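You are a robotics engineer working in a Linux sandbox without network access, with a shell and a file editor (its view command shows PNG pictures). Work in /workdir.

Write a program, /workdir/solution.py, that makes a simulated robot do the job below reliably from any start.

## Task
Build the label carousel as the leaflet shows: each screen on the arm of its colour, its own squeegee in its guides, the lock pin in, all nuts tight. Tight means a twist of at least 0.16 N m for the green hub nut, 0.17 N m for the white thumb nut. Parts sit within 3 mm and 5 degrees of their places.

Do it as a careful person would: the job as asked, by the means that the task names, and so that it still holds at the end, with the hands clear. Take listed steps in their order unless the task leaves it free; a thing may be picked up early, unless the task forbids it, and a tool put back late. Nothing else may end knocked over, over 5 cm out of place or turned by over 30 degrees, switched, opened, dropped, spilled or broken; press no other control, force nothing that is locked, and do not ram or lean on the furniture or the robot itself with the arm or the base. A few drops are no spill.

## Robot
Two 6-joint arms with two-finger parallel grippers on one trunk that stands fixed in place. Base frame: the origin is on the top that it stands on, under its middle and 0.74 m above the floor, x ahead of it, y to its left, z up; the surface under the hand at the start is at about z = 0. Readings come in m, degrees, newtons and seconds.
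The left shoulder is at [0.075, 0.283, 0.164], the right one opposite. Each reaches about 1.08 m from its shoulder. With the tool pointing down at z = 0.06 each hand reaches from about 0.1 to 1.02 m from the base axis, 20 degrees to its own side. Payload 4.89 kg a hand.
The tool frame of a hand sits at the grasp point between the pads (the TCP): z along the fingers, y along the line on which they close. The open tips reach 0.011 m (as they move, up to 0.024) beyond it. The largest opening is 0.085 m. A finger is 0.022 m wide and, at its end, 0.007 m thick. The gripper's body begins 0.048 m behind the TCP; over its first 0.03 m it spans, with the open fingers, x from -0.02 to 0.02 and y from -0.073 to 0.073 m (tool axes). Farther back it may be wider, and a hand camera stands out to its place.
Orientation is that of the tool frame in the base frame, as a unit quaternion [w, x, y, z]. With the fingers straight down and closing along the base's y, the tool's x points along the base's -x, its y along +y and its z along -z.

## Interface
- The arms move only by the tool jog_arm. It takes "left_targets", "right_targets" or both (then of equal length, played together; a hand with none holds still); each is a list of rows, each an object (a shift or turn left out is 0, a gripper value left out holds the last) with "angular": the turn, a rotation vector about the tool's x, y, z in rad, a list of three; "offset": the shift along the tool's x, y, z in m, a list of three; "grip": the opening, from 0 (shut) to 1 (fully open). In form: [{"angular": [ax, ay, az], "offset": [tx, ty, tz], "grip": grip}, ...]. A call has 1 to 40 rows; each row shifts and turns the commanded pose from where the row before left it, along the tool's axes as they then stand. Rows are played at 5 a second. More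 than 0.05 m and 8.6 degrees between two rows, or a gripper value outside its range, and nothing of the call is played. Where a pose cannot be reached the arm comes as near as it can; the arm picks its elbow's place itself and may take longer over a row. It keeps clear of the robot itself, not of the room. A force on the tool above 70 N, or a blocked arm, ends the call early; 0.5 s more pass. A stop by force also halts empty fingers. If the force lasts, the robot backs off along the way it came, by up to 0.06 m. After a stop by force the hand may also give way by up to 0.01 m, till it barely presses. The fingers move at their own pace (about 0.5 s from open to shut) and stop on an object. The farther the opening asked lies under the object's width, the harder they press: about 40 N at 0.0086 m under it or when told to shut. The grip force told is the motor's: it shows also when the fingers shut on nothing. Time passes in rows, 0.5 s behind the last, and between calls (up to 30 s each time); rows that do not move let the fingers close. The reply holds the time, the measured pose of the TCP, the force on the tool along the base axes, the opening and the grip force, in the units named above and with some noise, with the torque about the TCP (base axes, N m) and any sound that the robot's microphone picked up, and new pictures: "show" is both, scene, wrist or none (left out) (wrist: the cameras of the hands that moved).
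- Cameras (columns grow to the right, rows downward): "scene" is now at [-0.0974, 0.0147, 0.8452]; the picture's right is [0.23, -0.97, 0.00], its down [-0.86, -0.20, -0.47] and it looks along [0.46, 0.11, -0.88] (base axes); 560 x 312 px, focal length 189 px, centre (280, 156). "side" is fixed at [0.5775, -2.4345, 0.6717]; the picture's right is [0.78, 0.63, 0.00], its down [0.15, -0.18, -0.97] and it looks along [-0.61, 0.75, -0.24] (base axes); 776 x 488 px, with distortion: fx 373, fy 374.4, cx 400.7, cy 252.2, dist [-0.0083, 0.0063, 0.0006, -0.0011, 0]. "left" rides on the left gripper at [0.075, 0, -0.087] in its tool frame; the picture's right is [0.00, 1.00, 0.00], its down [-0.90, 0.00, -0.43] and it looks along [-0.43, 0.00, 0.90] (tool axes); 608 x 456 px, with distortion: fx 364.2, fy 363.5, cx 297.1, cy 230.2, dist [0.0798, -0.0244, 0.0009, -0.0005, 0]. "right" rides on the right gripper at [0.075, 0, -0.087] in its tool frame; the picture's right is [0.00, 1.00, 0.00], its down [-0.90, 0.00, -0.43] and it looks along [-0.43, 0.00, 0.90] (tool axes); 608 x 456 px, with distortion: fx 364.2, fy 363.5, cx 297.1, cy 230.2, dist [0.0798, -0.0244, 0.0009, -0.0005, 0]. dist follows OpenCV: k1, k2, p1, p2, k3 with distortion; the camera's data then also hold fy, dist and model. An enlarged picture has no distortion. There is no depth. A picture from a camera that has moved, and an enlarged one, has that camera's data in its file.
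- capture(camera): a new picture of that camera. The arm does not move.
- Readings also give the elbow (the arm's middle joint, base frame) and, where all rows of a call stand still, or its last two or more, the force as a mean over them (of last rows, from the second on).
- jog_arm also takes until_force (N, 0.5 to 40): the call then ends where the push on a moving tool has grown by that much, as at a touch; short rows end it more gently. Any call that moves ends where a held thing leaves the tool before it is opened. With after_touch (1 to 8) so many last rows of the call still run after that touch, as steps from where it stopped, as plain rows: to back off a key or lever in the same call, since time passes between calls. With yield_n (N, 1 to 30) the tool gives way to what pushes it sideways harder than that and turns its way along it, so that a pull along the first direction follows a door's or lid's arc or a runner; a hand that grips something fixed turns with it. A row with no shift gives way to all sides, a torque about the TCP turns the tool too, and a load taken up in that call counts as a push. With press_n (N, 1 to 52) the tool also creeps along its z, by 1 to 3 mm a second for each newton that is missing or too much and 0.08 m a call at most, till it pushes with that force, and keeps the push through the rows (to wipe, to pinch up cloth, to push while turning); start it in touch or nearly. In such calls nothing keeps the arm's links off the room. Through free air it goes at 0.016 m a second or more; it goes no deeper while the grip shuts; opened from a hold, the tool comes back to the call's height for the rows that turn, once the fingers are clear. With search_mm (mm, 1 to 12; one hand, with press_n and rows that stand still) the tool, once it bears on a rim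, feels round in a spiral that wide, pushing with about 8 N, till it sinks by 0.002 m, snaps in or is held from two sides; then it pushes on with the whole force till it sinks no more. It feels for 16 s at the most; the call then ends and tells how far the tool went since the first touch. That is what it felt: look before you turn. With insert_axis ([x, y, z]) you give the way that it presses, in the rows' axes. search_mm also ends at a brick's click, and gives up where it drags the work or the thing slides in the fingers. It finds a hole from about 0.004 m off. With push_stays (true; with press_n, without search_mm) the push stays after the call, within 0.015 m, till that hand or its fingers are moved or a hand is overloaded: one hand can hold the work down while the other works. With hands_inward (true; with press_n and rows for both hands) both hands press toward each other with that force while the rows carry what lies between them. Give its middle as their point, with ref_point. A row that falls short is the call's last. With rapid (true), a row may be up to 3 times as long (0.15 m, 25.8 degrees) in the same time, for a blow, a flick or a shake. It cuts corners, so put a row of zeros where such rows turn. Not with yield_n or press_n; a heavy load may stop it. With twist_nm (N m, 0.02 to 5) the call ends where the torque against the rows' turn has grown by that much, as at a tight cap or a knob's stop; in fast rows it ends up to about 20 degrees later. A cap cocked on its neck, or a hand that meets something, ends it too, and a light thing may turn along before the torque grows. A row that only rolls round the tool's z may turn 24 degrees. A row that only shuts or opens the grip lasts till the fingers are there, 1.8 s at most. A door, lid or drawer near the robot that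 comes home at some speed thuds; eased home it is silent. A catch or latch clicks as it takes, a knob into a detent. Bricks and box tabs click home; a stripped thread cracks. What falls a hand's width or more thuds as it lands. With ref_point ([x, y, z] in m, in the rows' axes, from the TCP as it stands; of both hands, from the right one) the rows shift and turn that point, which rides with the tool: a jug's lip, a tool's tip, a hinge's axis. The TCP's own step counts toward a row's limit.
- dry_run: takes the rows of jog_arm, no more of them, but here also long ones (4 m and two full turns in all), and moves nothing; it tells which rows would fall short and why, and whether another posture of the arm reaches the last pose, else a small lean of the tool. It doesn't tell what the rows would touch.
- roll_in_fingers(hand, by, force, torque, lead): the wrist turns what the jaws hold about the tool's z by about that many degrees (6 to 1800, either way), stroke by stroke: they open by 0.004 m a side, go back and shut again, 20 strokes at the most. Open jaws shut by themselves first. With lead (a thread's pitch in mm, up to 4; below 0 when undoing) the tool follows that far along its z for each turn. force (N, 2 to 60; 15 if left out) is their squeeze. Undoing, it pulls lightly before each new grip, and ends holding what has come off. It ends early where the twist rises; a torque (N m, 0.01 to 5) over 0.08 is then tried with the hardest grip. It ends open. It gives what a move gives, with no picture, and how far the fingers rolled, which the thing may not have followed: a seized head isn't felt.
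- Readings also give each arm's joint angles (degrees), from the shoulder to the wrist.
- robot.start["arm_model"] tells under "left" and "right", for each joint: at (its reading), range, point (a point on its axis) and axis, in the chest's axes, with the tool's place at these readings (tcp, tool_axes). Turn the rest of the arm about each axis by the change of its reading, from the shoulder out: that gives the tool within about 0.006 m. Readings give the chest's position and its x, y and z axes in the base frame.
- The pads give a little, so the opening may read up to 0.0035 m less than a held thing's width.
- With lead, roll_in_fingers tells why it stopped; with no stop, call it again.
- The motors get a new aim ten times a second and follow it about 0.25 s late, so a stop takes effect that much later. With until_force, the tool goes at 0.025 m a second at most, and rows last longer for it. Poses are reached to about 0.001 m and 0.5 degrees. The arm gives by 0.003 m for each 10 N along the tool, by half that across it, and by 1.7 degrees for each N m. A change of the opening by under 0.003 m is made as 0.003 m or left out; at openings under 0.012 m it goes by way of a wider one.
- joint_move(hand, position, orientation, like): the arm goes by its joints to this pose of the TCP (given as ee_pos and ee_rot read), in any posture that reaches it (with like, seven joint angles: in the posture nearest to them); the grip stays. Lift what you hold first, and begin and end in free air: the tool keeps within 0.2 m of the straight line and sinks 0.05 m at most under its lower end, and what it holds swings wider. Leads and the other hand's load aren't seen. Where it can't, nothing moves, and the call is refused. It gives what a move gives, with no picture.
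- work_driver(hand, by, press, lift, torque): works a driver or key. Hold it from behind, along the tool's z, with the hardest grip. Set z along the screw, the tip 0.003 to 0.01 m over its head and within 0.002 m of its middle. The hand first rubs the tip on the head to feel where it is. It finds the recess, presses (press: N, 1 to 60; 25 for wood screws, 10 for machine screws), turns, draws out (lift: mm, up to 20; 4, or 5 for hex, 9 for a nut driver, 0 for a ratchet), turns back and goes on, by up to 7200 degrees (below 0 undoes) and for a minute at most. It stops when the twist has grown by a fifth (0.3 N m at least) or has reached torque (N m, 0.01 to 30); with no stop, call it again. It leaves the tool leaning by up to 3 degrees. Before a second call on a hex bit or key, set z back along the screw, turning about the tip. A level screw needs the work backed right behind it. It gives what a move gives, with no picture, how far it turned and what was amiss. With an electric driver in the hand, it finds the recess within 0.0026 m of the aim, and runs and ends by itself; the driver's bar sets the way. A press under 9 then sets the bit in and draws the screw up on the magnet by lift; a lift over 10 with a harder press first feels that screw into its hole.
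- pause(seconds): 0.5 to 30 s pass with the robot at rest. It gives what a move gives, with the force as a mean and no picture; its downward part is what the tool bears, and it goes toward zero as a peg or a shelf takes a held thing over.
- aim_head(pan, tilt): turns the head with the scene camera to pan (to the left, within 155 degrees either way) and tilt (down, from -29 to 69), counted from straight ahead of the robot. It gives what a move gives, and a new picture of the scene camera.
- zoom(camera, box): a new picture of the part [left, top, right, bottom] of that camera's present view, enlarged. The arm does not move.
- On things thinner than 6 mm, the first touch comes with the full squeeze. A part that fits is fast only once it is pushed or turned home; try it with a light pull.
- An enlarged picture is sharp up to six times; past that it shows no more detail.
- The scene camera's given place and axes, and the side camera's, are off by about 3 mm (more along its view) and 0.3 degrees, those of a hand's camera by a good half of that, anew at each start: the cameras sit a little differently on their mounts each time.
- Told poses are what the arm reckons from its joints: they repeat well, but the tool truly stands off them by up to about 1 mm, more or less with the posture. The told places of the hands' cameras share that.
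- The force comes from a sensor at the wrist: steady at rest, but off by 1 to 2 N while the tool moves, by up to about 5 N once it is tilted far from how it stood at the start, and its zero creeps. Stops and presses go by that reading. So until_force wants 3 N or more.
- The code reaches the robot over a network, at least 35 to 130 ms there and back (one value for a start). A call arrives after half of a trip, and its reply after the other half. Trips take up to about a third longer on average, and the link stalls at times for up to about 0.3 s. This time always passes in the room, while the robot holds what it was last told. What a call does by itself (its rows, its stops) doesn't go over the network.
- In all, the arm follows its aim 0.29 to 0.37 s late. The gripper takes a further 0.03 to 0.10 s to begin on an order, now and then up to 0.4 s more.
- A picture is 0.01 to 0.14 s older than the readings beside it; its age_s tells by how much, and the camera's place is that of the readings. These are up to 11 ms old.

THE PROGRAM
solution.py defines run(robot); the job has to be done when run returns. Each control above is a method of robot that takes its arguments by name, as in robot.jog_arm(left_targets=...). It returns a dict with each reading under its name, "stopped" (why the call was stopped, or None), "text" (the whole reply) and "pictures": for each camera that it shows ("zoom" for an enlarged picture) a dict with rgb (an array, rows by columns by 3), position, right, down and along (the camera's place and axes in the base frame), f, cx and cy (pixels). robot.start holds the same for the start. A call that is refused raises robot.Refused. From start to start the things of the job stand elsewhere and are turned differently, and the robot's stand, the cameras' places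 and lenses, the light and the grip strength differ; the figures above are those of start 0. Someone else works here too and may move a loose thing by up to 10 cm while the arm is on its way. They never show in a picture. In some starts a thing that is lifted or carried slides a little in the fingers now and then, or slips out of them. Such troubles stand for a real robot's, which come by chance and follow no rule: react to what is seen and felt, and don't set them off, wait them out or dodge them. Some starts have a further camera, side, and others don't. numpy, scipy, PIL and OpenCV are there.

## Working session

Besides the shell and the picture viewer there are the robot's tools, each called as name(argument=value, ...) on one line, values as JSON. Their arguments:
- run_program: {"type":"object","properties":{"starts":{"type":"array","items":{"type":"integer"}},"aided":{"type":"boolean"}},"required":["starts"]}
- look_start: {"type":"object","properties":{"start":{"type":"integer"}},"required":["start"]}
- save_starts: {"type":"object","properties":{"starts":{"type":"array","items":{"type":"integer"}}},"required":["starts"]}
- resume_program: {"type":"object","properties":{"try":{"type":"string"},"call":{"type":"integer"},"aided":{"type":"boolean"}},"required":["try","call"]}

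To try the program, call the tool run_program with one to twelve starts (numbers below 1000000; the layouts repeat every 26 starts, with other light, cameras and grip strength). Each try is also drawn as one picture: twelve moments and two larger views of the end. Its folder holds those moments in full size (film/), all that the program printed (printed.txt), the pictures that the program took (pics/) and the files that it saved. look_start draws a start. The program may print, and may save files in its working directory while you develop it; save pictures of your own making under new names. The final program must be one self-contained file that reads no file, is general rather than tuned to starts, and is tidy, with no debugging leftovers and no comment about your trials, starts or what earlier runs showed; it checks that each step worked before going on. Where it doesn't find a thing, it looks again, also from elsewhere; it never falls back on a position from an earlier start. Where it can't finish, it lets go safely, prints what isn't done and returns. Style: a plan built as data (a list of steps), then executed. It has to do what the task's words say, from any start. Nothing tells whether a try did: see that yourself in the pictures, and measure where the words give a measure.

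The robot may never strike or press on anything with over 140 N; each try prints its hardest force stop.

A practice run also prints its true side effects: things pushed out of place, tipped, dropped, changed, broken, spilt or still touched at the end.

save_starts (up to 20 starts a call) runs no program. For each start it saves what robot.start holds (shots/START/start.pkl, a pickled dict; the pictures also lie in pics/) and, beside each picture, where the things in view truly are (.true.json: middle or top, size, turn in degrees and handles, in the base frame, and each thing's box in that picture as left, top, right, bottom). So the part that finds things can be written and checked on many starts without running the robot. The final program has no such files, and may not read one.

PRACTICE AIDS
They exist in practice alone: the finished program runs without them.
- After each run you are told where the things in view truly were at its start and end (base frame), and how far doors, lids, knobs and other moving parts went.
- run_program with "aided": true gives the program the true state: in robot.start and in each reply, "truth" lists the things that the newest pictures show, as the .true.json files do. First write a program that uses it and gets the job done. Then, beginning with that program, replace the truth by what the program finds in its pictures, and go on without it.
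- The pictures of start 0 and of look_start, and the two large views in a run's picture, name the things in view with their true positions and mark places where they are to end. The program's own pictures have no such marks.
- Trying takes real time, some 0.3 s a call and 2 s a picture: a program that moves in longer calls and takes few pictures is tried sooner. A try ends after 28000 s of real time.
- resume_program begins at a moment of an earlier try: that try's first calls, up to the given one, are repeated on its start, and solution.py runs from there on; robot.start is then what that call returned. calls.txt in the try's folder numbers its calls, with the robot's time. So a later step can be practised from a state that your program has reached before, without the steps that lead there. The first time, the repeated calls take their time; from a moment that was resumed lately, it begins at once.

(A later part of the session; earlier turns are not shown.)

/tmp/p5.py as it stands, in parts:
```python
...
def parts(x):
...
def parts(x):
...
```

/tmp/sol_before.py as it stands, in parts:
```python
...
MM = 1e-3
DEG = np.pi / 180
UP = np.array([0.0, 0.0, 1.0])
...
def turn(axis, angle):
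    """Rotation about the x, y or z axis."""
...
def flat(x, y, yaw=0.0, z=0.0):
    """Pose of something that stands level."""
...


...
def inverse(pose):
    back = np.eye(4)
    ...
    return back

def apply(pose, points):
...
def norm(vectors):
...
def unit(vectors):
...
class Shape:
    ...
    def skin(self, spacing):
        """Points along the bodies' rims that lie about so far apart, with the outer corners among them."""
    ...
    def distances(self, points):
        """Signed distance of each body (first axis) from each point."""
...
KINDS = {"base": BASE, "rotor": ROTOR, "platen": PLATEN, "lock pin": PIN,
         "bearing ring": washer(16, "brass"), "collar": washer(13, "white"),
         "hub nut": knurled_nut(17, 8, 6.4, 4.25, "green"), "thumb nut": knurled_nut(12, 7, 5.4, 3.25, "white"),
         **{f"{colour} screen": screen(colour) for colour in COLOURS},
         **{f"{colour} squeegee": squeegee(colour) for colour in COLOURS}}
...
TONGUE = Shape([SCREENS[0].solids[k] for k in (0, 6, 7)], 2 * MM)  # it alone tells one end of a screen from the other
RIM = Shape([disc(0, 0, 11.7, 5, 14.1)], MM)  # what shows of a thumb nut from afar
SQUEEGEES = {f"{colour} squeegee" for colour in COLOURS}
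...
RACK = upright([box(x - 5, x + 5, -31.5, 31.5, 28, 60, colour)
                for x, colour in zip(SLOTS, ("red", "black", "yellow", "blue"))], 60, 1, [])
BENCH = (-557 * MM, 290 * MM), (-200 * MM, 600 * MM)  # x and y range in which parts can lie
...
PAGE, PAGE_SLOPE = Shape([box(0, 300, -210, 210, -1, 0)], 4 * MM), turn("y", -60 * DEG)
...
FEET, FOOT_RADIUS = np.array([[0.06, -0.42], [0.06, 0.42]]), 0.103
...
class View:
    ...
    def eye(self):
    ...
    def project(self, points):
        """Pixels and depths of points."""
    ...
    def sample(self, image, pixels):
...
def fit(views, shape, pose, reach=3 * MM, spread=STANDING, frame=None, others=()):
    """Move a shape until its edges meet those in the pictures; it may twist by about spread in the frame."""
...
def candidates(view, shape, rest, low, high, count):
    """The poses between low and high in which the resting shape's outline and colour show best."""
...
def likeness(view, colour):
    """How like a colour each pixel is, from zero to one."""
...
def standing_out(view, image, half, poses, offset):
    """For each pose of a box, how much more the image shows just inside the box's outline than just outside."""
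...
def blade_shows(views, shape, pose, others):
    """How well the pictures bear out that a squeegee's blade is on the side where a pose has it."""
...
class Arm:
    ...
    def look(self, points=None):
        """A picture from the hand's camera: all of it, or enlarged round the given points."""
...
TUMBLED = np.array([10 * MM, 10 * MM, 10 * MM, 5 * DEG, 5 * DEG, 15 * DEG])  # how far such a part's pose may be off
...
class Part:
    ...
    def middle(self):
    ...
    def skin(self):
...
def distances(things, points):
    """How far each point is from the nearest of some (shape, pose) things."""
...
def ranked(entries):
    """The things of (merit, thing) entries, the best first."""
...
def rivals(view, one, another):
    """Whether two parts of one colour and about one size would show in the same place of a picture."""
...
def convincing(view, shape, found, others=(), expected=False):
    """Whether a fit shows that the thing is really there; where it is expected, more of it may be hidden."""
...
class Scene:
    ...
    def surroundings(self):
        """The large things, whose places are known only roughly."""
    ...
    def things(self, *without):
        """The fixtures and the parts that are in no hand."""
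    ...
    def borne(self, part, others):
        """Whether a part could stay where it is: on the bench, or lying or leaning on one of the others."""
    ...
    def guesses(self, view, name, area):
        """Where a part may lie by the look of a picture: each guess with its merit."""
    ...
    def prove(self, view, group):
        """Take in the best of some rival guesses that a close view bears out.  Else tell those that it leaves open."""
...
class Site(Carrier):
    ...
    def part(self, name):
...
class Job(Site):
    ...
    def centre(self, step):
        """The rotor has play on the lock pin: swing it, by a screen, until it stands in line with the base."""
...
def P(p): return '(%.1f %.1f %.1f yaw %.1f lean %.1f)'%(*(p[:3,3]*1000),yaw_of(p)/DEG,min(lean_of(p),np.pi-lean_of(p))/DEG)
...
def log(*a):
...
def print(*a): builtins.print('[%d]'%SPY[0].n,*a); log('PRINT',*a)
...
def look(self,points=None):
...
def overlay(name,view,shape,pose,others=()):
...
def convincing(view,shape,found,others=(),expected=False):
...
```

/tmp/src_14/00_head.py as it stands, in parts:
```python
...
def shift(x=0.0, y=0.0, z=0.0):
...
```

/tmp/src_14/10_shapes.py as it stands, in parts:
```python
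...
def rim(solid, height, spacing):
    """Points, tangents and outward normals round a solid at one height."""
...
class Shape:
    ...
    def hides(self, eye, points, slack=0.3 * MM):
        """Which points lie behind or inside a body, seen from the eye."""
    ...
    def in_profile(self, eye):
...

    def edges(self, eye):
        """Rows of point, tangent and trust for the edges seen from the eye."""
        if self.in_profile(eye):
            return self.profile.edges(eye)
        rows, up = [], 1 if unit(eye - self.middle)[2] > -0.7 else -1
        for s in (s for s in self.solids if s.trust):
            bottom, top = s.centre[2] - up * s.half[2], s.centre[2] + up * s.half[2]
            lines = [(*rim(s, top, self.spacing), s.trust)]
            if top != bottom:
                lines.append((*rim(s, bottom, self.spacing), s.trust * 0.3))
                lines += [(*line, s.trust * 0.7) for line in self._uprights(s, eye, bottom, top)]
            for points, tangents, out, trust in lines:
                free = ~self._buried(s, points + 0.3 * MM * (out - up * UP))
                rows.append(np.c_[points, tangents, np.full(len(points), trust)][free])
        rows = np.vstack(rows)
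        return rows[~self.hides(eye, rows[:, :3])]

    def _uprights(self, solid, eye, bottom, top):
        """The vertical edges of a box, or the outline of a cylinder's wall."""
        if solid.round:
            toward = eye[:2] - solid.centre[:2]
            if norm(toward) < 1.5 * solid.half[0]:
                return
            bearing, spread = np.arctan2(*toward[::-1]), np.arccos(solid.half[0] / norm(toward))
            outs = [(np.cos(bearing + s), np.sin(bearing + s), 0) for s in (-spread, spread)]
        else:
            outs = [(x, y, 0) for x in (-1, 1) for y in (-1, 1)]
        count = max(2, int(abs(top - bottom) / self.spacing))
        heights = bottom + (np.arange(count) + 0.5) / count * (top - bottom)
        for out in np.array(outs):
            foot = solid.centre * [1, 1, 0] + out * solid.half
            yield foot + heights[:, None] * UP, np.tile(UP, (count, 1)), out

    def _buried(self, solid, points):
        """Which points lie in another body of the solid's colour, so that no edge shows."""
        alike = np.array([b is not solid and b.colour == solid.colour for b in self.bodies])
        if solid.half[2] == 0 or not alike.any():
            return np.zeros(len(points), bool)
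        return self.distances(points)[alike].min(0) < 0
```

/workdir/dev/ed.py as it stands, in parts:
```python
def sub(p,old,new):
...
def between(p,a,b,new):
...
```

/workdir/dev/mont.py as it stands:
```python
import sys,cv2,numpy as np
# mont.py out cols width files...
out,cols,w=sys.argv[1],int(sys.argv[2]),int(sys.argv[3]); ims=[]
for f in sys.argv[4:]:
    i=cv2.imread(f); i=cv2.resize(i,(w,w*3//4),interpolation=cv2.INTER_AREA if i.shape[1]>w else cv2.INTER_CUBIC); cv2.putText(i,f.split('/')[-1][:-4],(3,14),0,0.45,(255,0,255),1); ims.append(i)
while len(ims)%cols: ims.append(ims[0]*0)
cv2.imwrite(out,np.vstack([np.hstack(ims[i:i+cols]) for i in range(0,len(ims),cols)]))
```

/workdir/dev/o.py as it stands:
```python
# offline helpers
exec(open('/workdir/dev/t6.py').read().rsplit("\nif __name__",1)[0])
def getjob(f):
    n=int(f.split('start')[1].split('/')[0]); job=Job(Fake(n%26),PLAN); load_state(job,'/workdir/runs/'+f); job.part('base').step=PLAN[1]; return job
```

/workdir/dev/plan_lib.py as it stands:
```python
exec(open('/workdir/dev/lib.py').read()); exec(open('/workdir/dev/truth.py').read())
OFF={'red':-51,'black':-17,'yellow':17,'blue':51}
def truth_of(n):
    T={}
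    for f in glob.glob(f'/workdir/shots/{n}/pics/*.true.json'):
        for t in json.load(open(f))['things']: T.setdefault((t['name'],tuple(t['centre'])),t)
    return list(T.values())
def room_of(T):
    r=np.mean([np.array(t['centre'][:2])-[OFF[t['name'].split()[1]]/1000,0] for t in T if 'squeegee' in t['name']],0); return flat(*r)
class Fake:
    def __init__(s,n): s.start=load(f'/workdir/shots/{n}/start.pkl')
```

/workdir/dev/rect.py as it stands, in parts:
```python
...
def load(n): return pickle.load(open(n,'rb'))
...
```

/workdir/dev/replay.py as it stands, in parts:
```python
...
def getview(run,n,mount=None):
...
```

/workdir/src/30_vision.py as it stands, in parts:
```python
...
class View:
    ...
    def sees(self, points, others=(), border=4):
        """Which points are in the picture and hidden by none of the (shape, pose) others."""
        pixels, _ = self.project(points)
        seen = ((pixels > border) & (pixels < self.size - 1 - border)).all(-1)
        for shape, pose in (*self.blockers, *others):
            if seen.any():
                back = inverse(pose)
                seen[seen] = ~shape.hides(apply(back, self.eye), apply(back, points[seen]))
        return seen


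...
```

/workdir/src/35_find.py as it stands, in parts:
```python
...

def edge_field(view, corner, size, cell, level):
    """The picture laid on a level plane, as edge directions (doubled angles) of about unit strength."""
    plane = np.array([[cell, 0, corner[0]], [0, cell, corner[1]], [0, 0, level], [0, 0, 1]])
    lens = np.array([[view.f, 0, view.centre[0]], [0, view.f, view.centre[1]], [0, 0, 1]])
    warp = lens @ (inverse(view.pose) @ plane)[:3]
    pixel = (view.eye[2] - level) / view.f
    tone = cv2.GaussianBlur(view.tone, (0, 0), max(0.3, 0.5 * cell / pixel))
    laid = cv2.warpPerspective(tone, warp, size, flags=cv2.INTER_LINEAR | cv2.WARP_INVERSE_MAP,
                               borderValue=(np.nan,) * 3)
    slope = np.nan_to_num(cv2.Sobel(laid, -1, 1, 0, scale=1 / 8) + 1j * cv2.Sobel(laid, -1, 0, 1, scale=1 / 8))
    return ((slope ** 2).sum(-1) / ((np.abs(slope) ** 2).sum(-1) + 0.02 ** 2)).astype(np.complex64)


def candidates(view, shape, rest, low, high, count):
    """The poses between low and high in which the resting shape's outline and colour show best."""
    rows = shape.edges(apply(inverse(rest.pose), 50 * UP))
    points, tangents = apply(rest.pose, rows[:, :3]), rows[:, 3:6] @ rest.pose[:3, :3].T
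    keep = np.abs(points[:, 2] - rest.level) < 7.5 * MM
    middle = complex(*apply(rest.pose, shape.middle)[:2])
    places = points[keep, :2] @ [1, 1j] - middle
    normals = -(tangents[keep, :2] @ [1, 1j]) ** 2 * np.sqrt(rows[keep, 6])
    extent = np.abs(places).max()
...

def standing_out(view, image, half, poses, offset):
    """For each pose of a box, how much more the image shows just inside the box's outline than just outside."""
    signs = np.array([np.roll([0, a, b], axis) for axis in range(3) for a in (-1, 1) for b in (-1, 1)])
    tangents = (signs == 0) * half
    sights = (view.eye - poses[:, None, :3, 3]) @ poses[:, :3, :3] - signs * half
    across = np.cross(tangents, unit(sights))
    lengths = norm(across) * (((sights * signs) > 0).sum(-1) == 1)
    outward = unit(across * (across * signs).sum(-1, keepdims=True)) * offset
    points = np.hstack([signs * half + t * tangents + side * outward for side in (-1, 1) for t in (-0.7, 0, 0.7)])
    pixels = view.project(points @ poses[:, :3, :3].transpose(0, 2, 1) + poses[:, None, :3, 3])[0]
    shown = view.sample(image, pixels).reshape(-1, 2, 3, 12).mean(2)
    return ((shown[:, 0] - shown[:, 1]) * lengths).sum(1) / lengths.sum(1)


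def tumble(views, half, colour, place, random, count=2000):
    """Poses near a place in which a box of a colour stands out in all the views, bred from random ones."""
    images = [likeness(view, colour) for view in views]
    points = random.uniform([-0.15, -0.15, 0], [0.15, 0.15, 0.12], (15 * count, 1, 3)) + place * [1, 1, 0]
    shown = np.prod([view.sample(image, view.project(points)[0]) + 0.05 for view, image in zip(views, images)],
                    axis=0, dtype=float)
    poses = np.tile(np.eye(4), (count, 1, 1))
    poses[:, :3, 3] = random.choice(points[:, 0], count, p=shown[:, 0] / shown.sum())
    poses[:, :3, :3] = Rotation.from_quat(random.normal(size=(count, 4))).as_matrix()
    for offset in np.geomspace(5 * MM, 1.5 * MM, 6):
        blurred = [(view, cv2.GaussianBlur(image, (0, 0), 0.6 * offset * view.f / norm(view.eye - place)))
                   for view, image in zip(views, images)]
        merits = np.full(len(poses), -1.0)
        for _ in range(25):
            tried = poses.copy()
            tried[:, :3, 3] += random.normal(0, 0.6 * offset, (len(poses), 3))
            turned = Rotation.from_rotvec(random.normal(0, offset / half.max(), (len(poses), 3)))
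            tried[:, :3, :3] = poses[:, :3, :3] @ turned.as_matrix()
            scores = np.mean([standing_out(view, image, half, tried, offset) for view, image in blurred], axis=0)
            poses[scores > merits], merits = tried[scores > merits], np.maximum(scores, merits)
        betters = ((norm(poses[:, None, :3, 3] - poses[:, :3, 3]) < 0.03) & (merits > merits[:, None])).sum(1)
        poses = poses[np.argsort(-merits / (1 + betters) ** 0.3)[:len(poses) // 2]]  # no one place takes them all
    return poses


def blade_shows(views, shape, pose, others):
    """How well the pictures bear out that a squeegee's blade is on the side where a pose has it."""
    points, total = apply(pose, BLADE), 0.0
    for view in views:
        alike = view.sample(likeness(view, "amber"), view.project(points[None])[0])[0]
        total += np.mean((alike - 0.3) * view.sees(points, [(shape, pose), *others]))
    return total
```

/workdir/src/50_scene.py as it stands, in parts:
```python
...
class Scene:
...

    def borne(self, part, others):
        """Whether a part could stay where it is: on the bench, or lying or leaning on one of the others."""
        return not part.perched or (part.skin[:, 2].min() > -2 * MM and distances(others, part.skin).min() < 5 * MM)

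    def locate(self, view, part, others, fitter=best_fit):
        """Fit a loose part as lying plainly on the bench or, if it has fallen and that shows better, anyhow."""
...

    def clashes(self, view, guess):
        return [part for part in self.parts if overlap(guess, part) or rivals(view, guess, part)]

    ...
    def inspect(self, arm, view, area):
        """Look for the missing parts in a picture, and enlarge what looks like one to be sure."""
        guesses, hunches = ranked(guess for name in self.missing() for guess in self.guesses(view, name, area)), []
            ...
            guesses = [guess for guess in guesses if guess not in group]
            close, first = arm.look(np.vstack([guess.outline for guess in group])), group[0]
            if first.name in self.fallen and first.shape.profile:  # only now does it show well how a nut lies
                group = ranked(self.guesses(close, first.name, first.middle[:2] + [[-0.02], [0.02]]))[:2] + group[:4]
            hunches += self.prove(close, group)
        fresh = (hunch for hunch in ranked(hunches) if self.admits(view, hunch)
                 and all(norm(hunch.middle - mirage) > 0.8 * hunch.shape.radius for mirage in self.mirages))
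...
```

```bash
cd /workdir && cat src/40_hands.py; cat dev/map.py | head -50
```

```text
# ---------------------------------------------------------------- driving an arm

STRIDE, SWING = 0.04, 7.5 * DEG  # the most that the tool moves and turns in a row


def line(start, goal, stride=STRIDE):
    """Poses, a row apart, on the straight way from start to goal."""
    way, rotation = goal[:3, 3] - start[:3, 3], untwist(inverse(start) @ goal)[3:]
    count = int(max(norm(way) / stride, norm(rotation) / (SWING * min(1.0, stride / (10 * MM))))) + 1
    return [shift(*t * way) @ start @ twist(np.r_[0, 0, 0, t * rotation]) for t in np.arange(1, count + 1) / count]


class Arm:
    """One arm with its hand and its camera."""

    def __init__(self, robot, side):
        self.robot, self.side = robot, side
        self.chain = Chain(robot.start["arm_model"][side], robot.start["chest position"])
        self.blank = View(robot.start["pictures"][side])
        self.mount = None  # the camera's true pose in its told one, once that is measured
        self.load, self.load_pose = None, None  # the part in the hand, and its pose in the tool's frame
        self.grasp, self.offers = None, 0  # how the load was taken; how often it may still be brought to its seat
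        self._read(robot.start)

    def _read(self, reply):
        w, x, y, z = reply[f"{self.side}_ee_rot"]
        self.pose = shift(*reply[f"{self.side}_ee_pos"])
        self.pose[:3, :3] = Rotation.from_quat([x, y, z, w]).as_matrix()
        self.joints = np.delete(reply[f"{self.side}_joint angles"], 2) * DEG
        self.opening = min(reply[f"{self.side}_opening"], FULL_OPENING)
        self.force, self.moment = (np.array(reply[f"{self.side}_{name}"]) for name in ("ft_force", "moment"))
        return reply

    def jog(self, rows, **options):
        """Play rows; tell why they were stopped, if they were."""
        for first in range(0, len(rows), 40):
            reply = self._read(self.robot.jog_arm(**{f"{self.side}_targets": rows[first:first + 40]}, **options))
            if reply["stopped"]:
                return reply["stopped"]
        return None

    def rows(self, poses):
        steps = [untwist(inverse(a) @ b).tolist() for a, b in zip([self.pose, *poses], poses)]
        return [{"offset": step[:3], "angular": step[3:]} for step in steps]

    def follow(self, poses, **options):
        """Move through poses and come to rest."""
        return self.jog(self.rows(poses) + [{}, {}], **options)

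    def accepts(self, poses):
        """Ask the robot whether it can follow poses, and remember where it cannot."""
        poses = poses[::-(len(poses) // 40 + 1)][::-1]
        try:
            text = self.robot.dry_run(**{f"{self.side}_targets": self.rows(poses)})["text"]
        except self.robot.Refused:  # too long a way to be asked about
            return True
        short = re.search(r"fall short: row (\d+(, \d+)*)", text)
        if short:
            self.chain.refused += [*self.chain.solve([poses[int(row) - 1] for row in short[1].split(", ")[:6]])]
        return not short

    def reach(self, poses, **options):
        """Follow poses through free air, and make sure of having arrived."""
        stopped = self.follow(poses, **options)
        if not stopped and 3 * MM < norm(self.pose[:3, 3] - poses[-1][:3, 3]) < 20 * MM:  # it had been bearing a load
            stopped = self.follow(line(self.pose, poses[-1]))
        miss = untwist(inverse(self.pose) @ poses[-1])
        if stopped or norm(miss[:3]) > 6 * MM or norm(miss[3:]) > 3 * DEG:
            self.chain.refused += [] if stopped else [*self.chain.solve(poses[-1])]
            raise Trouble(f"the {self.side} arm did not get where it was sent ({stopped or 'out of reach'})")

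    def glide(self, goal, stride=STRIDE):
        self.reach(line(self.pose, goal, stride))

    def settle(self, goal, stride=15 * MM):
        """Glide to a pose and make up for what is left over."""
        self.glide(goal, stride)
        if norm(self.pose[:3, 3] - goal[:3, 3]) > 0.45 * MM:
            self.glide(goal)

    def feel(self, goal, stride, force):
        """Go toward a pose until something pushes back; tell whether it did."""
        if not self.accepts(line(self.pose, goal, 3 * stride)):
            self.offers = 0
            raise Trouble(f"the {self.side} arm would meet the robot")
        return self.follow(line(self.pose, goal, stride), until_force=force) is not None

    def press(self, force, rows, **options):
        """Push straight down while rows are played."""
        self.jog(rows, press_n=force, insert_axis=(-UP @ self.pose[:3, :3]).tolist(), **options)

    def grip(self, opening):
        self.jog([{"grip": float(np.clip(opening / FULL_OPENING, 0, 1))}])

    def holds(self):
        """Whether the fingers stand as wide as the grasp is."""
        return -4 * MM < self.opening - self.grasp.width < 2 * MM

    def spin(self, angle, pitch=0.0, **options):
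        """Turn the hand about its axis, along a thread of the given pitch."""
        count = int(abs(angle) / (23 * DEG)) + 1
        row = {"angular": [0, 0, angle / count], "offset": [0, 0, pitch * angle / count / (2 * np.pi)]}
        return self.jog([row] * count + [{}], **options)

    def roll(self, angle, **options):
        return self._read(self.robot.roll_in_fingers(hand=self.side, by=angle, **options))

    def sweep(self, postures):
        """Tool poses, a row apart, along straight moves of the joints; they pause at each corner."""
        poses = []
        for a, b in zip(postures, postures[1:]):
            tools = self.chain.forward(np.linspace(a, b, 400))[1]
            changes = np.diff(tools[:, :3], axis=0)
            shifts, turns = norm(changes[..., 3]), norm(norm(changes[..., :3]))
            progress = np.cumsum(np.maximum(shifts / STRIDE, turns / np.sqrt(2) / SWING))
            marks = np.linspace(0, progress[-1], int(progress[-1]) + 2)[1:-1]
            poses += [*tools[np.searchsorted(progress, marks)], tools[-1], tools[-1]]
        return poses

    def foresee(self, pose):
        """A view without a picture, as the camera would have it with the tool at this pose."""
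        view = copy(self.blank)
        view.pose, view.blockers = pose @ CAMERA, [(finger_shape(self.opening), pose)]
        if self.load:
            view.blockers.append((self.load.shape, pose @ self.load_pose))
        return view

    def look(self, points=None):
        """A picture from the hand's camera: all of it, or enlarged round the given points."""
        size = self.blank.size
        low, high = np.zeros(2), size
        if points is not None:
            pixels = self.foresee(self.pose).project(points)[0]
            low, high = np.clip(pixels.min(0) - 12, 0, size), np.clip(pixels.max(0) + 12, 0, size)
            span = size * max(((high - low) / size).max(), 1 / 5)
            low = np.clip((low + high - span) / 2, 0, size - span)
            high = low + span
        reply = self.robot.zoom(camera=self.side, box=[int(edge) for edge in (*low, *high)])
        view = View(reply["pictures"]["zoom"], np.eye(4) if self.mount is None else self.mount)
        view.blockers = [(finger_shape(self.opening), self.pose)]
        return view


exec(open('/workdir/dev/replay.py').read())
def layout(n):
    job=Job(Fake(n),PLAN); load_state(job,'/workdir/dev/states/%d.pkl'%n); job.part('base').step=PLAN[1]; return job
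COL=dict(white=(255,255,255),metal=(170,170,170),slate=(110,100,100),black=(20,20,20),yellow=(0,220,240),red=(30,30,220),blue=(220,100,30),green=(40,190,40),orange=(0,120,255),wood=(120,180,215),brass=(30,170,200),dark=(0,0,0))
def draw(job,S=0.62,ghosts=True):
    im=np.full((int(850*S),int(900*S),3),(70,85,70),np.uint8); o=job.room[:2,3]
    def px(p): return np.c_[(o[1]+0.65-p[:,1])*1e3*S,(o[0]+0.28-p[:,0])*1e3*S].astype(np.int32)
    def put(shape,pose,default,fill=True):
        for s in shape.solids:
            if s.half[2]==0 and not s.colour: continue
            p=np.vstack([rim(s,s.centre[2]+k*s.half[2],0.003)[0] for k in (-1,1)]); h=cv2.convexHull(px(apply(pose,p)))
            cv2.fillConvexPoly(im,h,COL.get(s.colour,default)) if fill else cv2.polylines(im,[h],True,default,1)
    for sh,po in job.surroundings(): put(sh,po,(150,110,150),False)
    for sh,po in job.fixtures(): put(sh,po,(150,110,150))
    for p in job.parts: put(p.shape,p.pose,(140,140,140))
    if ghosts:
        for sh,po in job.ghosts():
            if sh.radius>0.06: put(Shape(sh.solids[:2]),po,(255,200,120),False)
    return im
if __name__=='__main__':
    ims=[]
    for n in map(int,sys.argv[1:]): im=draw(layout(n)); cv2.putText(im,str(n),(8,28),0,0.9,(255,255,255),2); ims.append(im)
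    while len(ims)%3: ims.append(ims[0]*0)
    cv2.imwrite('/tmp/m.png',np.vstack([np.hstack(ims[i:i+3]) for i in range(0,len(ims),3)]))
```

```bash
cd /workdir && cat dev/replay.py; cat > /tmp/p1.py <<'E'
exec(open("/workdir/dev/o.py").read())
import cProfile,pstats
job=getjob('051_start201/state_12.pkl'); s=job.part('black screen'); job.parts.remove(s); job.fallen.add(s.name)
v=getview('051_start201',398); area=apply(job.room, [[*corner, 0] for corner in zip(*BENCH)])[:, :2]
pr=cProfile.Profile(); pr.enable(); t=time.time()
g=sorted(job.guesses(v,s.name,area),key=lambda e:-e[0]); print(time.time()-t)
for m,p in g[:14]: print('%.2f'%m,p.middle*1e3,P(p.pose),p.perched)
c=getview('051_start201',399); gs=[p for m,p in g]; group=[x for x in gs if rivals(v,gs[0],x)][:6]; t=time.time()
job.prove(c,group); print(time.time()-t)
pr.disable(); pstats.Stats(pr).sort_stats('cumtime').print_stats(16)
E
python /tmp/p1.py 2>&1 | cut -c1-170 | tail -60
```

```text
exec(open('/workdir/dev/plan_lib.py').read())
_l=open('/workdir/dev/log.py').read()
exec(_l.split('class Spy')[0]); exec('def load_state'+_l.split('def load_state')[1].split('def resumed')[0]); exec('def overlay'+_l.split('def overlay')[1].split('def note')[0].replace("'o%03d","'/tmp/o%03d"))
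def getview(run,n,mount=None):
    d=load(f'/workdir/runs/{run}/v{n:03d}.pkl'); p=dict(d['p']); p['rgb']=cv2.imdecode(p['rgb'],1)[...,::-1].copy()
    m=mount if mount is not None else d['mount'] if d['mount'] is not None else np.eye(4)
    v=View(p,m); v.blockers=[(finger_shape(d['opening']),d['tool'])]; v.n=n; v.d=d; return v
def numbers(run): return sorted(int(os.path.basename(f)[1:-4]) for f in glob.glob(f'/workdir/runs/{run}/v[0-9]*.pkl'))
15.696098327636719
0.52 [187.19 448.86   9.57] (291.2 465.0 13.0 yaw -171.2 lean 5.5) False
0.48 [187.11 449.09  15.87] (291.3 464.2 10.8 yaw -171.5 lean 10.2) True
0.42 [187.68 448.44  16.38] (290.3 463.9 -1.6 yaw -171.2 lean 3.1) True
0.42 [188.08 450.36  17.55] (292.6 462.9 21.0 yaw -173.2 lean 5.5) True
0.41 [191.01 449.25  30.2 ] (294.8 465.0 21.0 yaw -171.5 lean 2.4) True
0.35 [284.53 548.94  89.44] (267.1 445.3 97.1 yaw 80.7 lean 3.7) True
0.34 [183.75 449.11  33.94] (287.8 459.6 20.8 yaw -173.7 lean 3.9) True
0.32 [296.37 621.83  73.49] (294.5 608.5 178.0 yaw -146.0 lean 90.0) False
0.29 [175.97 431.98   9.57] (190.7 327.7 13.0 yaw 98.1 lean 5.5) False
0.26 [291.91 596.08 101.66] (309.3 698.9 86.5 yaw -99.3 lean 2.0) True
0.25 [255.5  622.33  20.81] (152.1 639.5 31.9 yaw -9.3 lean 1.6) True
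0.25 [292.28 595.95  90.41] (309.3 699.9 93.5 yaw -99.5 lean 5.9) True
0.25 [405.69 193.93  73.9 ] (406.3 184.2 178.8 yaw -105.3 lean 87.9) False
0.22 [407.92 199.47  73.49] (408.4 213.0 178.0 yaw -89.0 lean 90.0) False
65.43324398994446
         38144407 function calls (38072878 primitive calls) in 81.133 seconds

   Ordered by: cumulative time
   List reduced from 366 to 16 due to restriction <16>

   ncalls  tottime  percall  cumtime  percall filename:lineno(function)
       63    0.001    0.000   76.699    1.217 /workdir/src/50_scene.py:373(locate)
      450    0.120    0.000   76.596    0.170 /workdir/src/30_vision.py:114(fit)
     4056    0.728    0.000   75.368    0.019 /workdir/src/30_vision.py:46(match_edges)
        1    0.000    0.000   65.433   65.433 /workdir/src/50_scene.py:419(prove)
       12    0.007    0.001   65.330    5.444 /workdir/src/30_vision.py:128(best_fit)
    92909   14.265    0.000   37.009    0.000 /workdir/src/10_shapes.py:101(hides)
     4065    2.163    0.001   34.942    0.009 /workdir/src/10_shapes.py:120(edges)
     4425    1.116    0.000   33.535    0.008 /workdir/src/30_vision.py:32(sees)
  1090609   23.172    0.000   23.172    0.000 {method 'reduce' of 'numpy.ufunc' objects}
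279236/207757    0.116    0.000   15.779    0.000 {built-in method builtins.sorted}
       24    0.002    0.000   15.696    0.654 /workdir/src/50_scene.py:401(guesses)
    81244    3.464    0.000   11.098    0.000 /workdir/src/10_shapes.py:24(rim)
   292642    0.130    0.000    9.063    0.000 {method 'min' of 'numpy.ndarray' objects}
   227352    1.062    0.000    8.756    0.000 /workdir/src/10_shapes.py:153(_buried)
    93363    0.045    0.000    8.655    0.000 {method 'max' of 'numpy.ndarray' objects}
```

```bash
cd /workdir && cat dev/ed.py; cat > /tmp/e1.py <<'E'
exec(open('/workdir/dev/ed.py').read())
s=open('/workdir/src/10_shapes.py').read()
a=s.index('    def edges(self, eye):'); b=s.index('    def _buried(self, solid, points):')
new='''    def edges(self, eye):
        """Rows of point, tangent and trust for the edges seen from the eye."""
        if self.in_profile(eye):
            return self.profile.edges(eye)
        up = 1 if unit(eye - self.middle)[2] > -0.7 else -1
        rows = [self._sharp_edges(up)]
        for s in self.bodies:
            toward = complex(*(eye - s.centre)[:2])
            if s.round and s.trust and abs(toward) > 1.5 * s.half[0]:  # the outline of a cylinder's wall
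                bearings = np.angle(toward) + np.arccos(s.half[0] / abs(toward)) * np.array([-1, 1])
                rows += [self._upright(s, up, np.cos(bearing), np.sin(bearing)) for bearing in bearings]
        rows = np.vstack(rows)
        return rows[~self.hides(eye, rows[:, :3])]

    @cache
    def _sharp_edges(self, up):
        rows = []
        for s in (s for s in self.solids if s.trust):
            rows.append(self._edge(s, up, 1.0, *rim(s, s.centre[2] + up * s.half[2], self.spacing)))
            if s.half[2]:
                rows.append(self._edge(s, up, 0.3, *rim(s, s.centre[2] - up * s.half[2], self.spacing)))
                rows += [self._upright(s, up, x, y) for x in (-1, 1) for y in (-1, 1) if not s.round]
        return np.vstack(rows)

    def _upright(self, solid, up, x, y):
        count, out = max(2, int(2 * solid.half[2] / self.spacing)), np.array([x, y, 0])
        heights = (np.arange(count) + 0.5) / count * 2 - 1
        points = solid.centre + solid.half * (out + heights[:, None] * UP)
        return self._edge(solid, up, 0.7, points, np.tile(UP, (count, 1)), out)

    def _edge(self, solid, up, weight, points, tangents, out):
        rows = np.c_[points, tangents, np.full(len(points), weight * solid.trust)]
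        return rows[~self._buried(solid, points + 0.3 * MM * (out - up * UP))]

'''
open('/workdir/src/10_shapes.py','w').write(s[:a]+new+s[b:])
sub('30_vision','''        for shape, pose in (*self.blockers, *others):
            if seen.any():
                back = inverse(pose)
                seen[seen] = ~shape.hides(apply(back, self.eye), apply(back, points[seen]))
        return seen''','''        sights = unit(points - self.eye)
        for shape, pose in (*self.blockers, *others):
            way = apply(pose, shape.middle) - self.eye
            near = seen & (way @ way - (sights @ way) ** 2 < shape.radius ** 2)
            if near.any():
                back = inverse(pose)
                seen[near] = ~shape.hides(apply(back, self.eye), apply(back, points[near]))
        return seen''')
E
cat > /tmp/ref.py <<'E'
exec(open("/workdir/dev/o.py").read())
R=np.random.default_rng(1); out=[]
shapes=[k.shape for k in KINDS.values()]+[RACK.shape,TONGUE,RIM,PAGE]
for sh in shapes:
    for k in range(12):
        e=unit(R.normal(size=3))*0.3; r=sh.edges(e); out.append(r[np.lexsort(np.round(r,7).T)])
job=getjob('051_start201/state_12.pkl'); v=getview('051_start201',398); t=time.time()
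for p in job.parts:
    f=fit([v],p.shape,p.pose,others=job.things(p)); out.append(np.r_[f.pose.ravel(),f.score,f.count])
print(time.time()-t)
pickle.dump(out,open(sys.argv[1],'wb'))
E
python /tmp/ref.py /tmp/ref_a.pkl; python /tmp/e1.py; python /tmp/ref.py /tmp/ref_b.pkl; python - <<'E'
import pickle,numpy as np
a,b=(pickle.load(open('/tmp/ref_%s.pkl'%k,'rb')) for k in 'ab')
print([(i,x.shape,y.shape) for i,(x,y) in enumerate(zip(a,b)) if x.shape!=y.shape][:20], max(np.abs(x-y).max() for x,y in zip(a,b) if x.shape==y.shape and x.size))
E
```

```text
def sub(p,old,new):
    p='/workdir/'+(p if '/' in p else 'src/'+p+'.py'); s=open(p).read(); assert s.count(old)==1,(p,old[:70],s.count(old)); open(p,'w').write(s.replace(old,new))
def between(p,a,b,new):
    p='/workdir/'+(p if '/' in p else 'src/'+p+'.py'); s=open(p).read(); assert s.count(a)==1,(p,a,s.count(a)); i=s.index(a); j=len(s) if b is None else s.index(b,i); open(p,'w').write(s[:i]+new+s[j:])
1.6552777290344238
0.5909171104431152
[] 8.526512829121202e-14
```

```bash
cd /workdir && cat > /tmp/p2.py <<'E'
exec(open("/workdir/dev/o.py").read())
job=getjob('051_start201/state_12.pkl'); s=job.part('black screen'); job.parts.remove(s); job.fallen.add(s.name)
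v=getview('051_start201',398); area=apply(job.room, [[*corner, 0] for corner in zip(*BENCH)])[:, :2]
t=time.time()
g=sorted(job.guesses(v,s.name,area),key=lambda e:-e[0]); print(time.time()-t)
c=getview('051_start201',399); guess=g[0][1]
for reach in (3,6):
  t=time.time(); res=[]
  for angle,heading in itertools.product((12,24,36,48),range(0,360,45)):
    about=flat(*guess.middle[:2],heading*DEG,guess.middle[2])
    f=fit([c],guess.shape,about@turn('y',angle*DEG)@inverse(about)@guess.pose,reach*MM,TUMBLED); res.append((f.score,angle,heading,f))
  res.sort(key=lambda e:-e[0]); print(reach,time.time()-t)
  for sc,a,h,f in res[:6]: p=Part(s.name,f.pose); print('%.2f'%sc,a,h,P(f.pose),'z %.1f..%.1f'%(p.skin[:,2].min()*1e3,p.skin[:,2].max()*1e3),'r %.1f'%(norm(p.skin[:,:2]-FEET[1]).min()*1e3),convincing(c,p.shape,f,job.things()))
overlay('a',c,guess.shape,res[0][3].pose)
E
python /tmp/p2.py 2>&1 | cut -c1-170 | tail -60
```

```text
8.555831909179688
3 1.197524070739746
0.54 12 0 (288.4 464.5 -2.3 yaw -171.0 lean 11.5) z -12.7..34.0 r 54.7 False
0.52 12 315 (288.0 464.0 -4.7 yaw -171.0 lean 12.7) z -15.8..33.6 r 54.1 False
0.52 12 135 (292.3 465.9 26.4 yaw -170.8 lean 2.4) z -2.1..28.1 r 58.7 False
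0.51 36 90 (286.2 462.4 -9.7 yaw -176.4 lean 39.4) z -19.6..71.1 r 58.7 False
0.50 12 45 (289.9 464.2 4.6 yaw -171.8 lean 10.1) z -6.2..36.7 r 55.9 False
0.49 12 90 (289.7 464.8 4.4 yaw -171.7 lean 12.2) z -6.3..42.3 r 56.2 False
6 1.3280179500579834
0.58 48 90 (287.4 469.6 -2.8 yaw -173.7 lean 46.0) z -22.0..71.3 r 58.1 False
0.54 12 90 (289.8 464.9 4.7 yaw -171.2 lean 11.4) z -5.6..40.8 r 56.2 False
0.53 12 0 (290.6 464.9 11.1 yaw -171.0 lean 5.2) z -2.7..27.8 r 56.1 False
0.53 12 270 (289.1 464.3 3.0 yaw -171.1 lean 6.1) z -10.0..22.5 r 54.5 False
0.52 24 0 (279.2 462.3 -31.9 yaw -171.7 lean 28.2) z -32.0..53.7 r 58.7 False
0.51 12 225 (290.8 464.7 13.8 yaw -171.1 lean 4.0) z -4.0..26.5 r 56.3 False
```

View /tmp/o399_a.jpg

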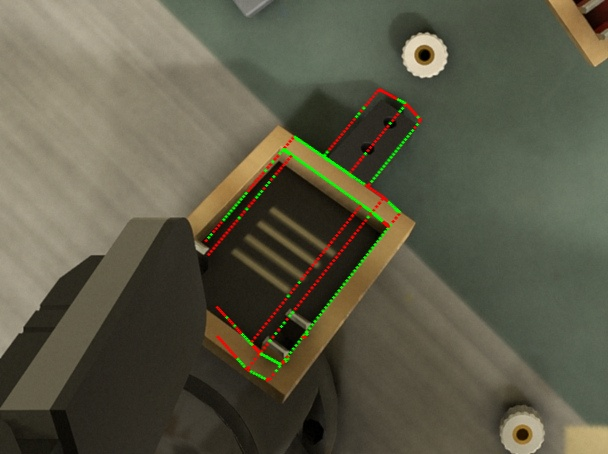

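```bash
cd /workdir && cat > /tmp/e2.py <<'E'
exec(open('/workdir/dev/ed.py').read())
between('35_find','def edge_field(','def candidates(','''def edge_directions(tone):
    """An image's edges as complex numbers of about unit size, with the angles of their normals doubled."""
    slope = np.nan_to_num(cv2.Sobel(tone, -1, 1, 0, scale=1 / 8) + 1j * cv2.Sobel(tone, -1, 0, 1, scale=1 / 8))
    return ((slope ** 2).sum(-1) / ((np.abs(slope) ** 2).sum(-1) + 0.02 ** 2)).astype(np.complex64)


def edge_field(view, corner, size, cell, level):
    """The edge directions of the picture when it is laid on a level plane."""
    plane = np.array([[cell, 0, corner[0]], [0, cell, corner[1]], [0, 0, level], [0, 0, 1]])
    lens = np.array([[view.f, 0, view.centre[0]], [0, view.f, view.centre[1]], [0, 0, 1]])
    warp = lens @ (inverse(view.pose) @ plane)[:3]
    pixel = (view.eye[2] - level) / view.f
    tone = cv2.GaussianBlur(view.tone, (0, 0), max(0.3, 0.5 * cell / pixel))
    return edge_directions(cv2.warpPerspective(tone, warp, size, flags=cv2.INTER_LINEAR | cv2.WARP_INVERSE_MAP,
                                               borderValue=(np.nan,) * 3))


''')
between('35_find','def tumble(','def blade_shows(','''def breed(poses, views, images, merit, size, random):
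    """Shake and thin out the poses of a thing of some size, by their merit in ever sharper images; the best first."""
    for offset in np.geomspace(5 * MM, 1.5 * MM, 6):
        place, merits = poses[:, :3, 3].mean(0), np.full(len(poses), -1.0)
        blurred = [(view, cv2.GaussianBlur(image, (0, 0), 0.6 * offset * view.f / norm(view.eye - place)))
                   for view, image in zip(views, images)]
        for _ in range(25):
            tried = poses.copy()
            tried[:, :3, 3] += random.normal(0, 0.6 * offset, (len(poses), 3))
            turned = Rotation.from_rotvec(random.normal(0, offset / size, (len(poses), 3)))
            tried[:, :3, :3] = poses[:, :3, :3] @ turned.as_matrix()
            scores = np.mean([merit(view, image, tried, offset) for view, image in blurred], axis=0)
            poses[scores > merits], merits = tried[scores > merits], np.maximum(scores, merits)
        betters = ((norm(poses[:, None, :3, 3] - poses[:, :3, 3]) < 0.03) & (merits > merits[:, None])).sum(1)
        poses = poses[np.argsort(-merits / (1 + betters) ** 0.3)[:len(poses) // 2]]  # no one place takes them all
    return poses


def tumble(views, half, colour, place, random, count=2000):
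    """Poses near a place in which a box of a colour stands out in all the views, bred from random ones."""
    images = [likeness(view, colour) for view in views]
    points = random.uniform([-0.15, -0.15, 0], [0.15, 0.15, 0.12], (15 * count, 1, 3)) + place * [1, 1, 0]
    shown = np.prod([view.sample(image, view.project(points)[0]) + 0.05 for view, image in zip(views, images)],
                    axis=0, dtype=float)
    poses = np.tile(np.eye(4), (count, 1, 1))
    poses[:, :3, 3] = random.choice(points[:, 0], count, p=shown[:, 0] / shown.sum())
    poses[:, :3, :3] = Rotation.from_quat(random.normal(size=(count, 4))).as_matrix()
    return breed(poses, views, images, partial(standing_out, half), half.max(), random)


def lining_up(rows, view, image, poses, _):
    """For each pose of some rows of edges, how well they run along those in an image of edge directions."""
    ends = [view.project(points @ poses[:, :3, :3].transpose(0, 2, 1) + poses[:, None, :3, 3])[0]
            for points in (rows[:, :3], rows[:, :3] + MM * rows[:, 3:6])]
    normals = -(unit(ends[1] - ends[0]) @ [1, 1j]) ** 2
    return (view.sample(image, ends[0]) @ [1, -1j] * normals).real.mean(1)


def leanings(view, shape, pose, random, count=1000):
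    """Poses in which a flat thing leans on something, and shows where it would if it lay at the given one."""
    rows, middle = shape.edges(apply(inverse(pose), view.eye)), apply(pose, shape.middle)
    rows = random.permutation(rows[rows[:, 6] >= 1] - [*shape.middle, 0, 0, 0, 0])[:100]
    poses, sight = np.tile(pose, (count, 1, 1)), (view.eye - middle) / (view.eye - middle)[2]
    poses[:, :3, 3] = middle + np.outer(random.uniform(0, 0.1, count) - middle[2], sight)
    poses[:, :3, :3] = Rotation.from_rotvec(random.normal(0, [0.4, 0.4, 0.1], (count, 3))).as_matrix() @ pose[:3, :3]
    field = edge_directions(view.tone)
    poses = breed(poses, [view], [np.dstack([field.real, field.imag])], partial(lining_up, rows), shape.radius, random)
    return poses @ shift(*-shape.middle)


''')
sub('35_find','def standing_out(view, image, half, poses, offset):','def standing_out(half, view, image, poses, offset):')
E
python /tmp/e2.py; head -30 src/00_head.py
```

```text
"""Build the label carousel from its kit with two arms and their hand cameras.

Parts are described as a few boxes and cylinders.  The same description serves to
find them in pictures, to measure them by their edges, and to plan moves round them.
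The job itself is the list PLAN near the end of the file.
"""
import itertools
import re
from collections import Counter, namedtuple
from copy import copy
from dataclasses import dataclass
from functools import cache

import cv2
import numpy as np
from scipy import fft
from scipy.spatial.transform import Rotation

MM = 1e-3
DEG = np.pi / 180
UP = np.array([0.0, 0.0, 1.0])


class Trouble(Exception):
    """A step did not go as it should; it may be tried again."""


# ---------------------------------------------------------------- poses (4 x 4 matrices)

def shift(x=0.0, y=0.0, z=0.0):
```

```bash
cd /workdir && sed -i 's/^from functools import cache$/from functools import cache, partial/' src/00_head.py && cat > /tmp/p2.py <<'E'
exec(open("/workdir/dev/o.py").read())
job=getjob('051_start201/state_12.pkl'); s=job.part('black screen'); job.parts.remove(s); job.fallen.add(s.name)
c=getview('051_start201',399); guess=Part(s.name,flat(0.2912,0.465,-171.2*DEG))
for k in range(4):
  t=time.time(); ps=leanings(c,guess.shape,guess.pose,job.random); t1=time.time()-t
  res=[fit([c],guess.shape,p,spread=TUMBLED) for p in ps[:8]]; print('%.1f s'%t1,len(ps),['%.2f'%f.score for f in res])
  f=max(res,key=lambda f:f.score); p=Part(s.name,f.pose); print('%.2f'%f.score,P(f.pose),'z %.1f..%.1f'%(p.skin[:,2].min()*1e3,p.skin[:,2].max()*1e3),'r %.1f'%(norm(p.skin[:,:2]-FEET[1]).min()*1e3),convincing(c,p.shape,f,job.things()))
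overlay('a',c,guess.shape,f.pose)
E
python /tmp/p2.py 2>&1 | cut -c1-170 | tail -60
```

```text
0.5 s 15 ['0.88', '0.87', '0.35', '0.84', '0.32', '0.80', '0.70', '0.31']
0.88 (270.2 457.2 -18.7 yaw -174.1 lean 38.1) z -1.0..109.0 r 72.8 True
0.5 s 15 ['0.59', '0.60', '0.79', '0.88', '0.45', '0.83', '0.89', '0.88']
0.89 (270.3 457.0 -18.7 yaw -174.1 lean 38.1) z -1.0..109.0 r 72.8 True
0.5 s 15 ['0.88', '0.41', '0.79', '0.41', '0.46', '0.77', '0.42', '0.42']
0.88 (270.1 457.2 -18.6 yaw -174.0 lean 38.2) z -0.8..109.2 r 72.9 True
0.5 s 15 ['0.70', '0.62', '0.83', '0.81', '0.48', '0.47', '0.88', '0.48']
0.88 (270.2 457.2 -18.6 yaw -174.0 lean 38.2) z -0.8..109.3 r 72.9 True
```

View /tmp/o399_a.jpg

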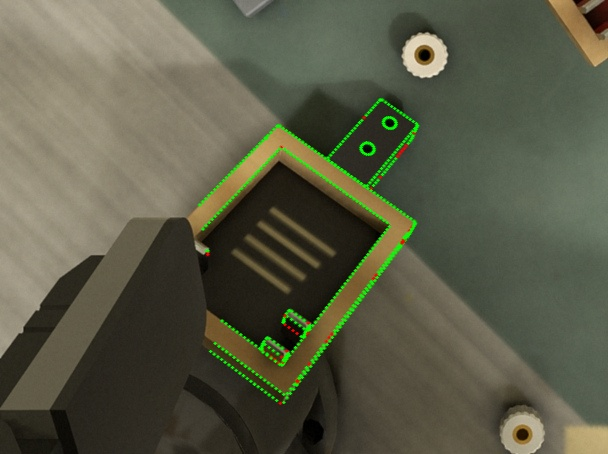

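```bash
cd /workdir && cat > /tmp/e3.py <<'E'
exec(open('/workdir/dev/ed.py').read())
sub('35_find','[0.4, 0.4, 0.1]','[0.5, 0.5, 0.1]')
sub('50_scene','''    def borne(self, part, others):
        """Whether a part could stay where it is: on the bench, or lying or leaning on one of the others."""
        return not part.perched or (part.skin[:, 2].min() > -2 * MM and distances(others, part.skin).min() < 5 * MM)
''','''    def borne(self, part, others):
        """Whether a part could stay where it is: on the bench, or lying or leaning on something."""
        return not part.perched or (part.skin[:, 2].min() > -3 * MM
                                    and distances(others + self.surroundings(), part.skin).min() < 5 * MM)
''')
sub('50_scene','''    def clashes(self, view, guess):''','''    def second_guesses(self, view, group):
        """Only a close view shows how a fallen part lies: a nut on which side, a flat thing at which slant."""
        for guess in (guess for guess in group if guess.name in self.fallen - SQUEEGEES):
            if guess.shape.profile and guess is group[0]:
                yield from self.guesses(view, guess.name, guess.middle[:2] + [[-0.02], [0.02]])
            elif guess.shape.radius > 0.045:
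                for pose in leanings(view, guess.shape, guess.pose, self.random)[:6]:
                    found = fit([view], guess.shape, pose, spread=TUMBLED)
                    yield found.score + 0.001 * found.count, Part(guess.name, found.pose)

    def clashes(self, view, guess):''')
sub('50_scene','''            close, first = arm.look(np.vstack([guess.outline for guess in group])), group[0]
            if first.name in self.fallen and first.shape.profile:  # only now does it show well how a nut lies
                group = ranked(self.guesses(close, first.name, first.middle[:2] + [[-0.02], [0.02]]))[:2] + group[:4]
            hunches += self.prove(close, group)
''','''            close = arm.look(np.vstack([guess.outline for guess in group]))
            hunches += self.prove(close, (ranked(self.second_guesses(close, group))[:2] + group)[:6])
''')
E
python /tmp/e3.py; cat > /tmp/p3.py <<'E'
exec(open("/workdir/dev/o.py").read())
# how edge-on were the false screens?
for l in open('/workdir/runs/051_start201/log.txt'):
    m=re.match(r'\[(\d+) .*check black screen \((\S+) (\S+) (\S+) yaw (\S+) lean (\S+)\) score (\S+).*OK',l)
    if m and int(m[1])>394:
        v=getview('051_start201',int(m[1])); x,y,z=(float(m[k])*MM for k in (2,3,4)); print(m[1],m[6],m[7],'sight from vertical %.0f'%(np.arccos(unit(v.eye-[x,y,z-0.1])[2])/DEG),end=' | ')
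E
python /tmp/p3.py; ls runs/051_start201/o4{08,26,44,53,62}*; python dev/mont.py /tmp/m.png 3 500 runs/051_start201/o4{08,26,44,53,62,71}_*
```

```text
408 88.7 0.81 sight from vertical 18 | 426 89.2 0.84 sight from vertical 20 | 426 89.3 0.86 sight from vertical 23 | 444 87.8 0.79 sight from vertical 33 | 444 90.0 0.70 sight from vertical 34 | 444 87.8 0.68 sight from vertical 35 | 453 85.9 0.84 sight from vertical 20 | 453 86.4 0.83 sight from vertical 21 | 453 86.4 0.82 sight from vertical 17 | 453 83.3 0.83 sight from vertical 20 | 453 83.2 0.84 sight from vertical 19 | 462 89.4 0.86 sight from vertical 18 | 471 88.6 0.82 sight from vertical 6 | 480 89.5 0.86 sight from vertical 18 | 480 86.1 0.86 sight from vertical 16 | 491 89.1 0.81 sight from vertical 18 | 491 85.9 0.86 sight from vertical 14 | 491 85.4 0.83 sight from vertical 17 | 491 85.8 0.86 sight from vertical 15 | 491 85.8 0.86 sight from vertical 15 | 491 85.5 0.78 sight from vertical 13 | 503 88.2 0.85 sight from vertical 14 | 503 86.4 0.84 sight from vertical 17 | 516 88.2 0.81 sight from vertical 6 | 516 88.5 0.80 sight from vertical 7 | 516 88.6 0.76 sight from vertical 7 | 516 88.5 0.80 sight from vertical 3 | 516 88.2 0.83 sight from vertical 7 | 516 89.0 0.73 sight from vertical 6 | runs/051_start201/o408_black_screen.jpg
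runs/051_start201/o426_black_screen.jpg
runs/051_start201/o444_black_screen.jpg
runs/051_start201/o453_black_screen.jpg
runs/051_start201/o462_black_screen.jpg
```

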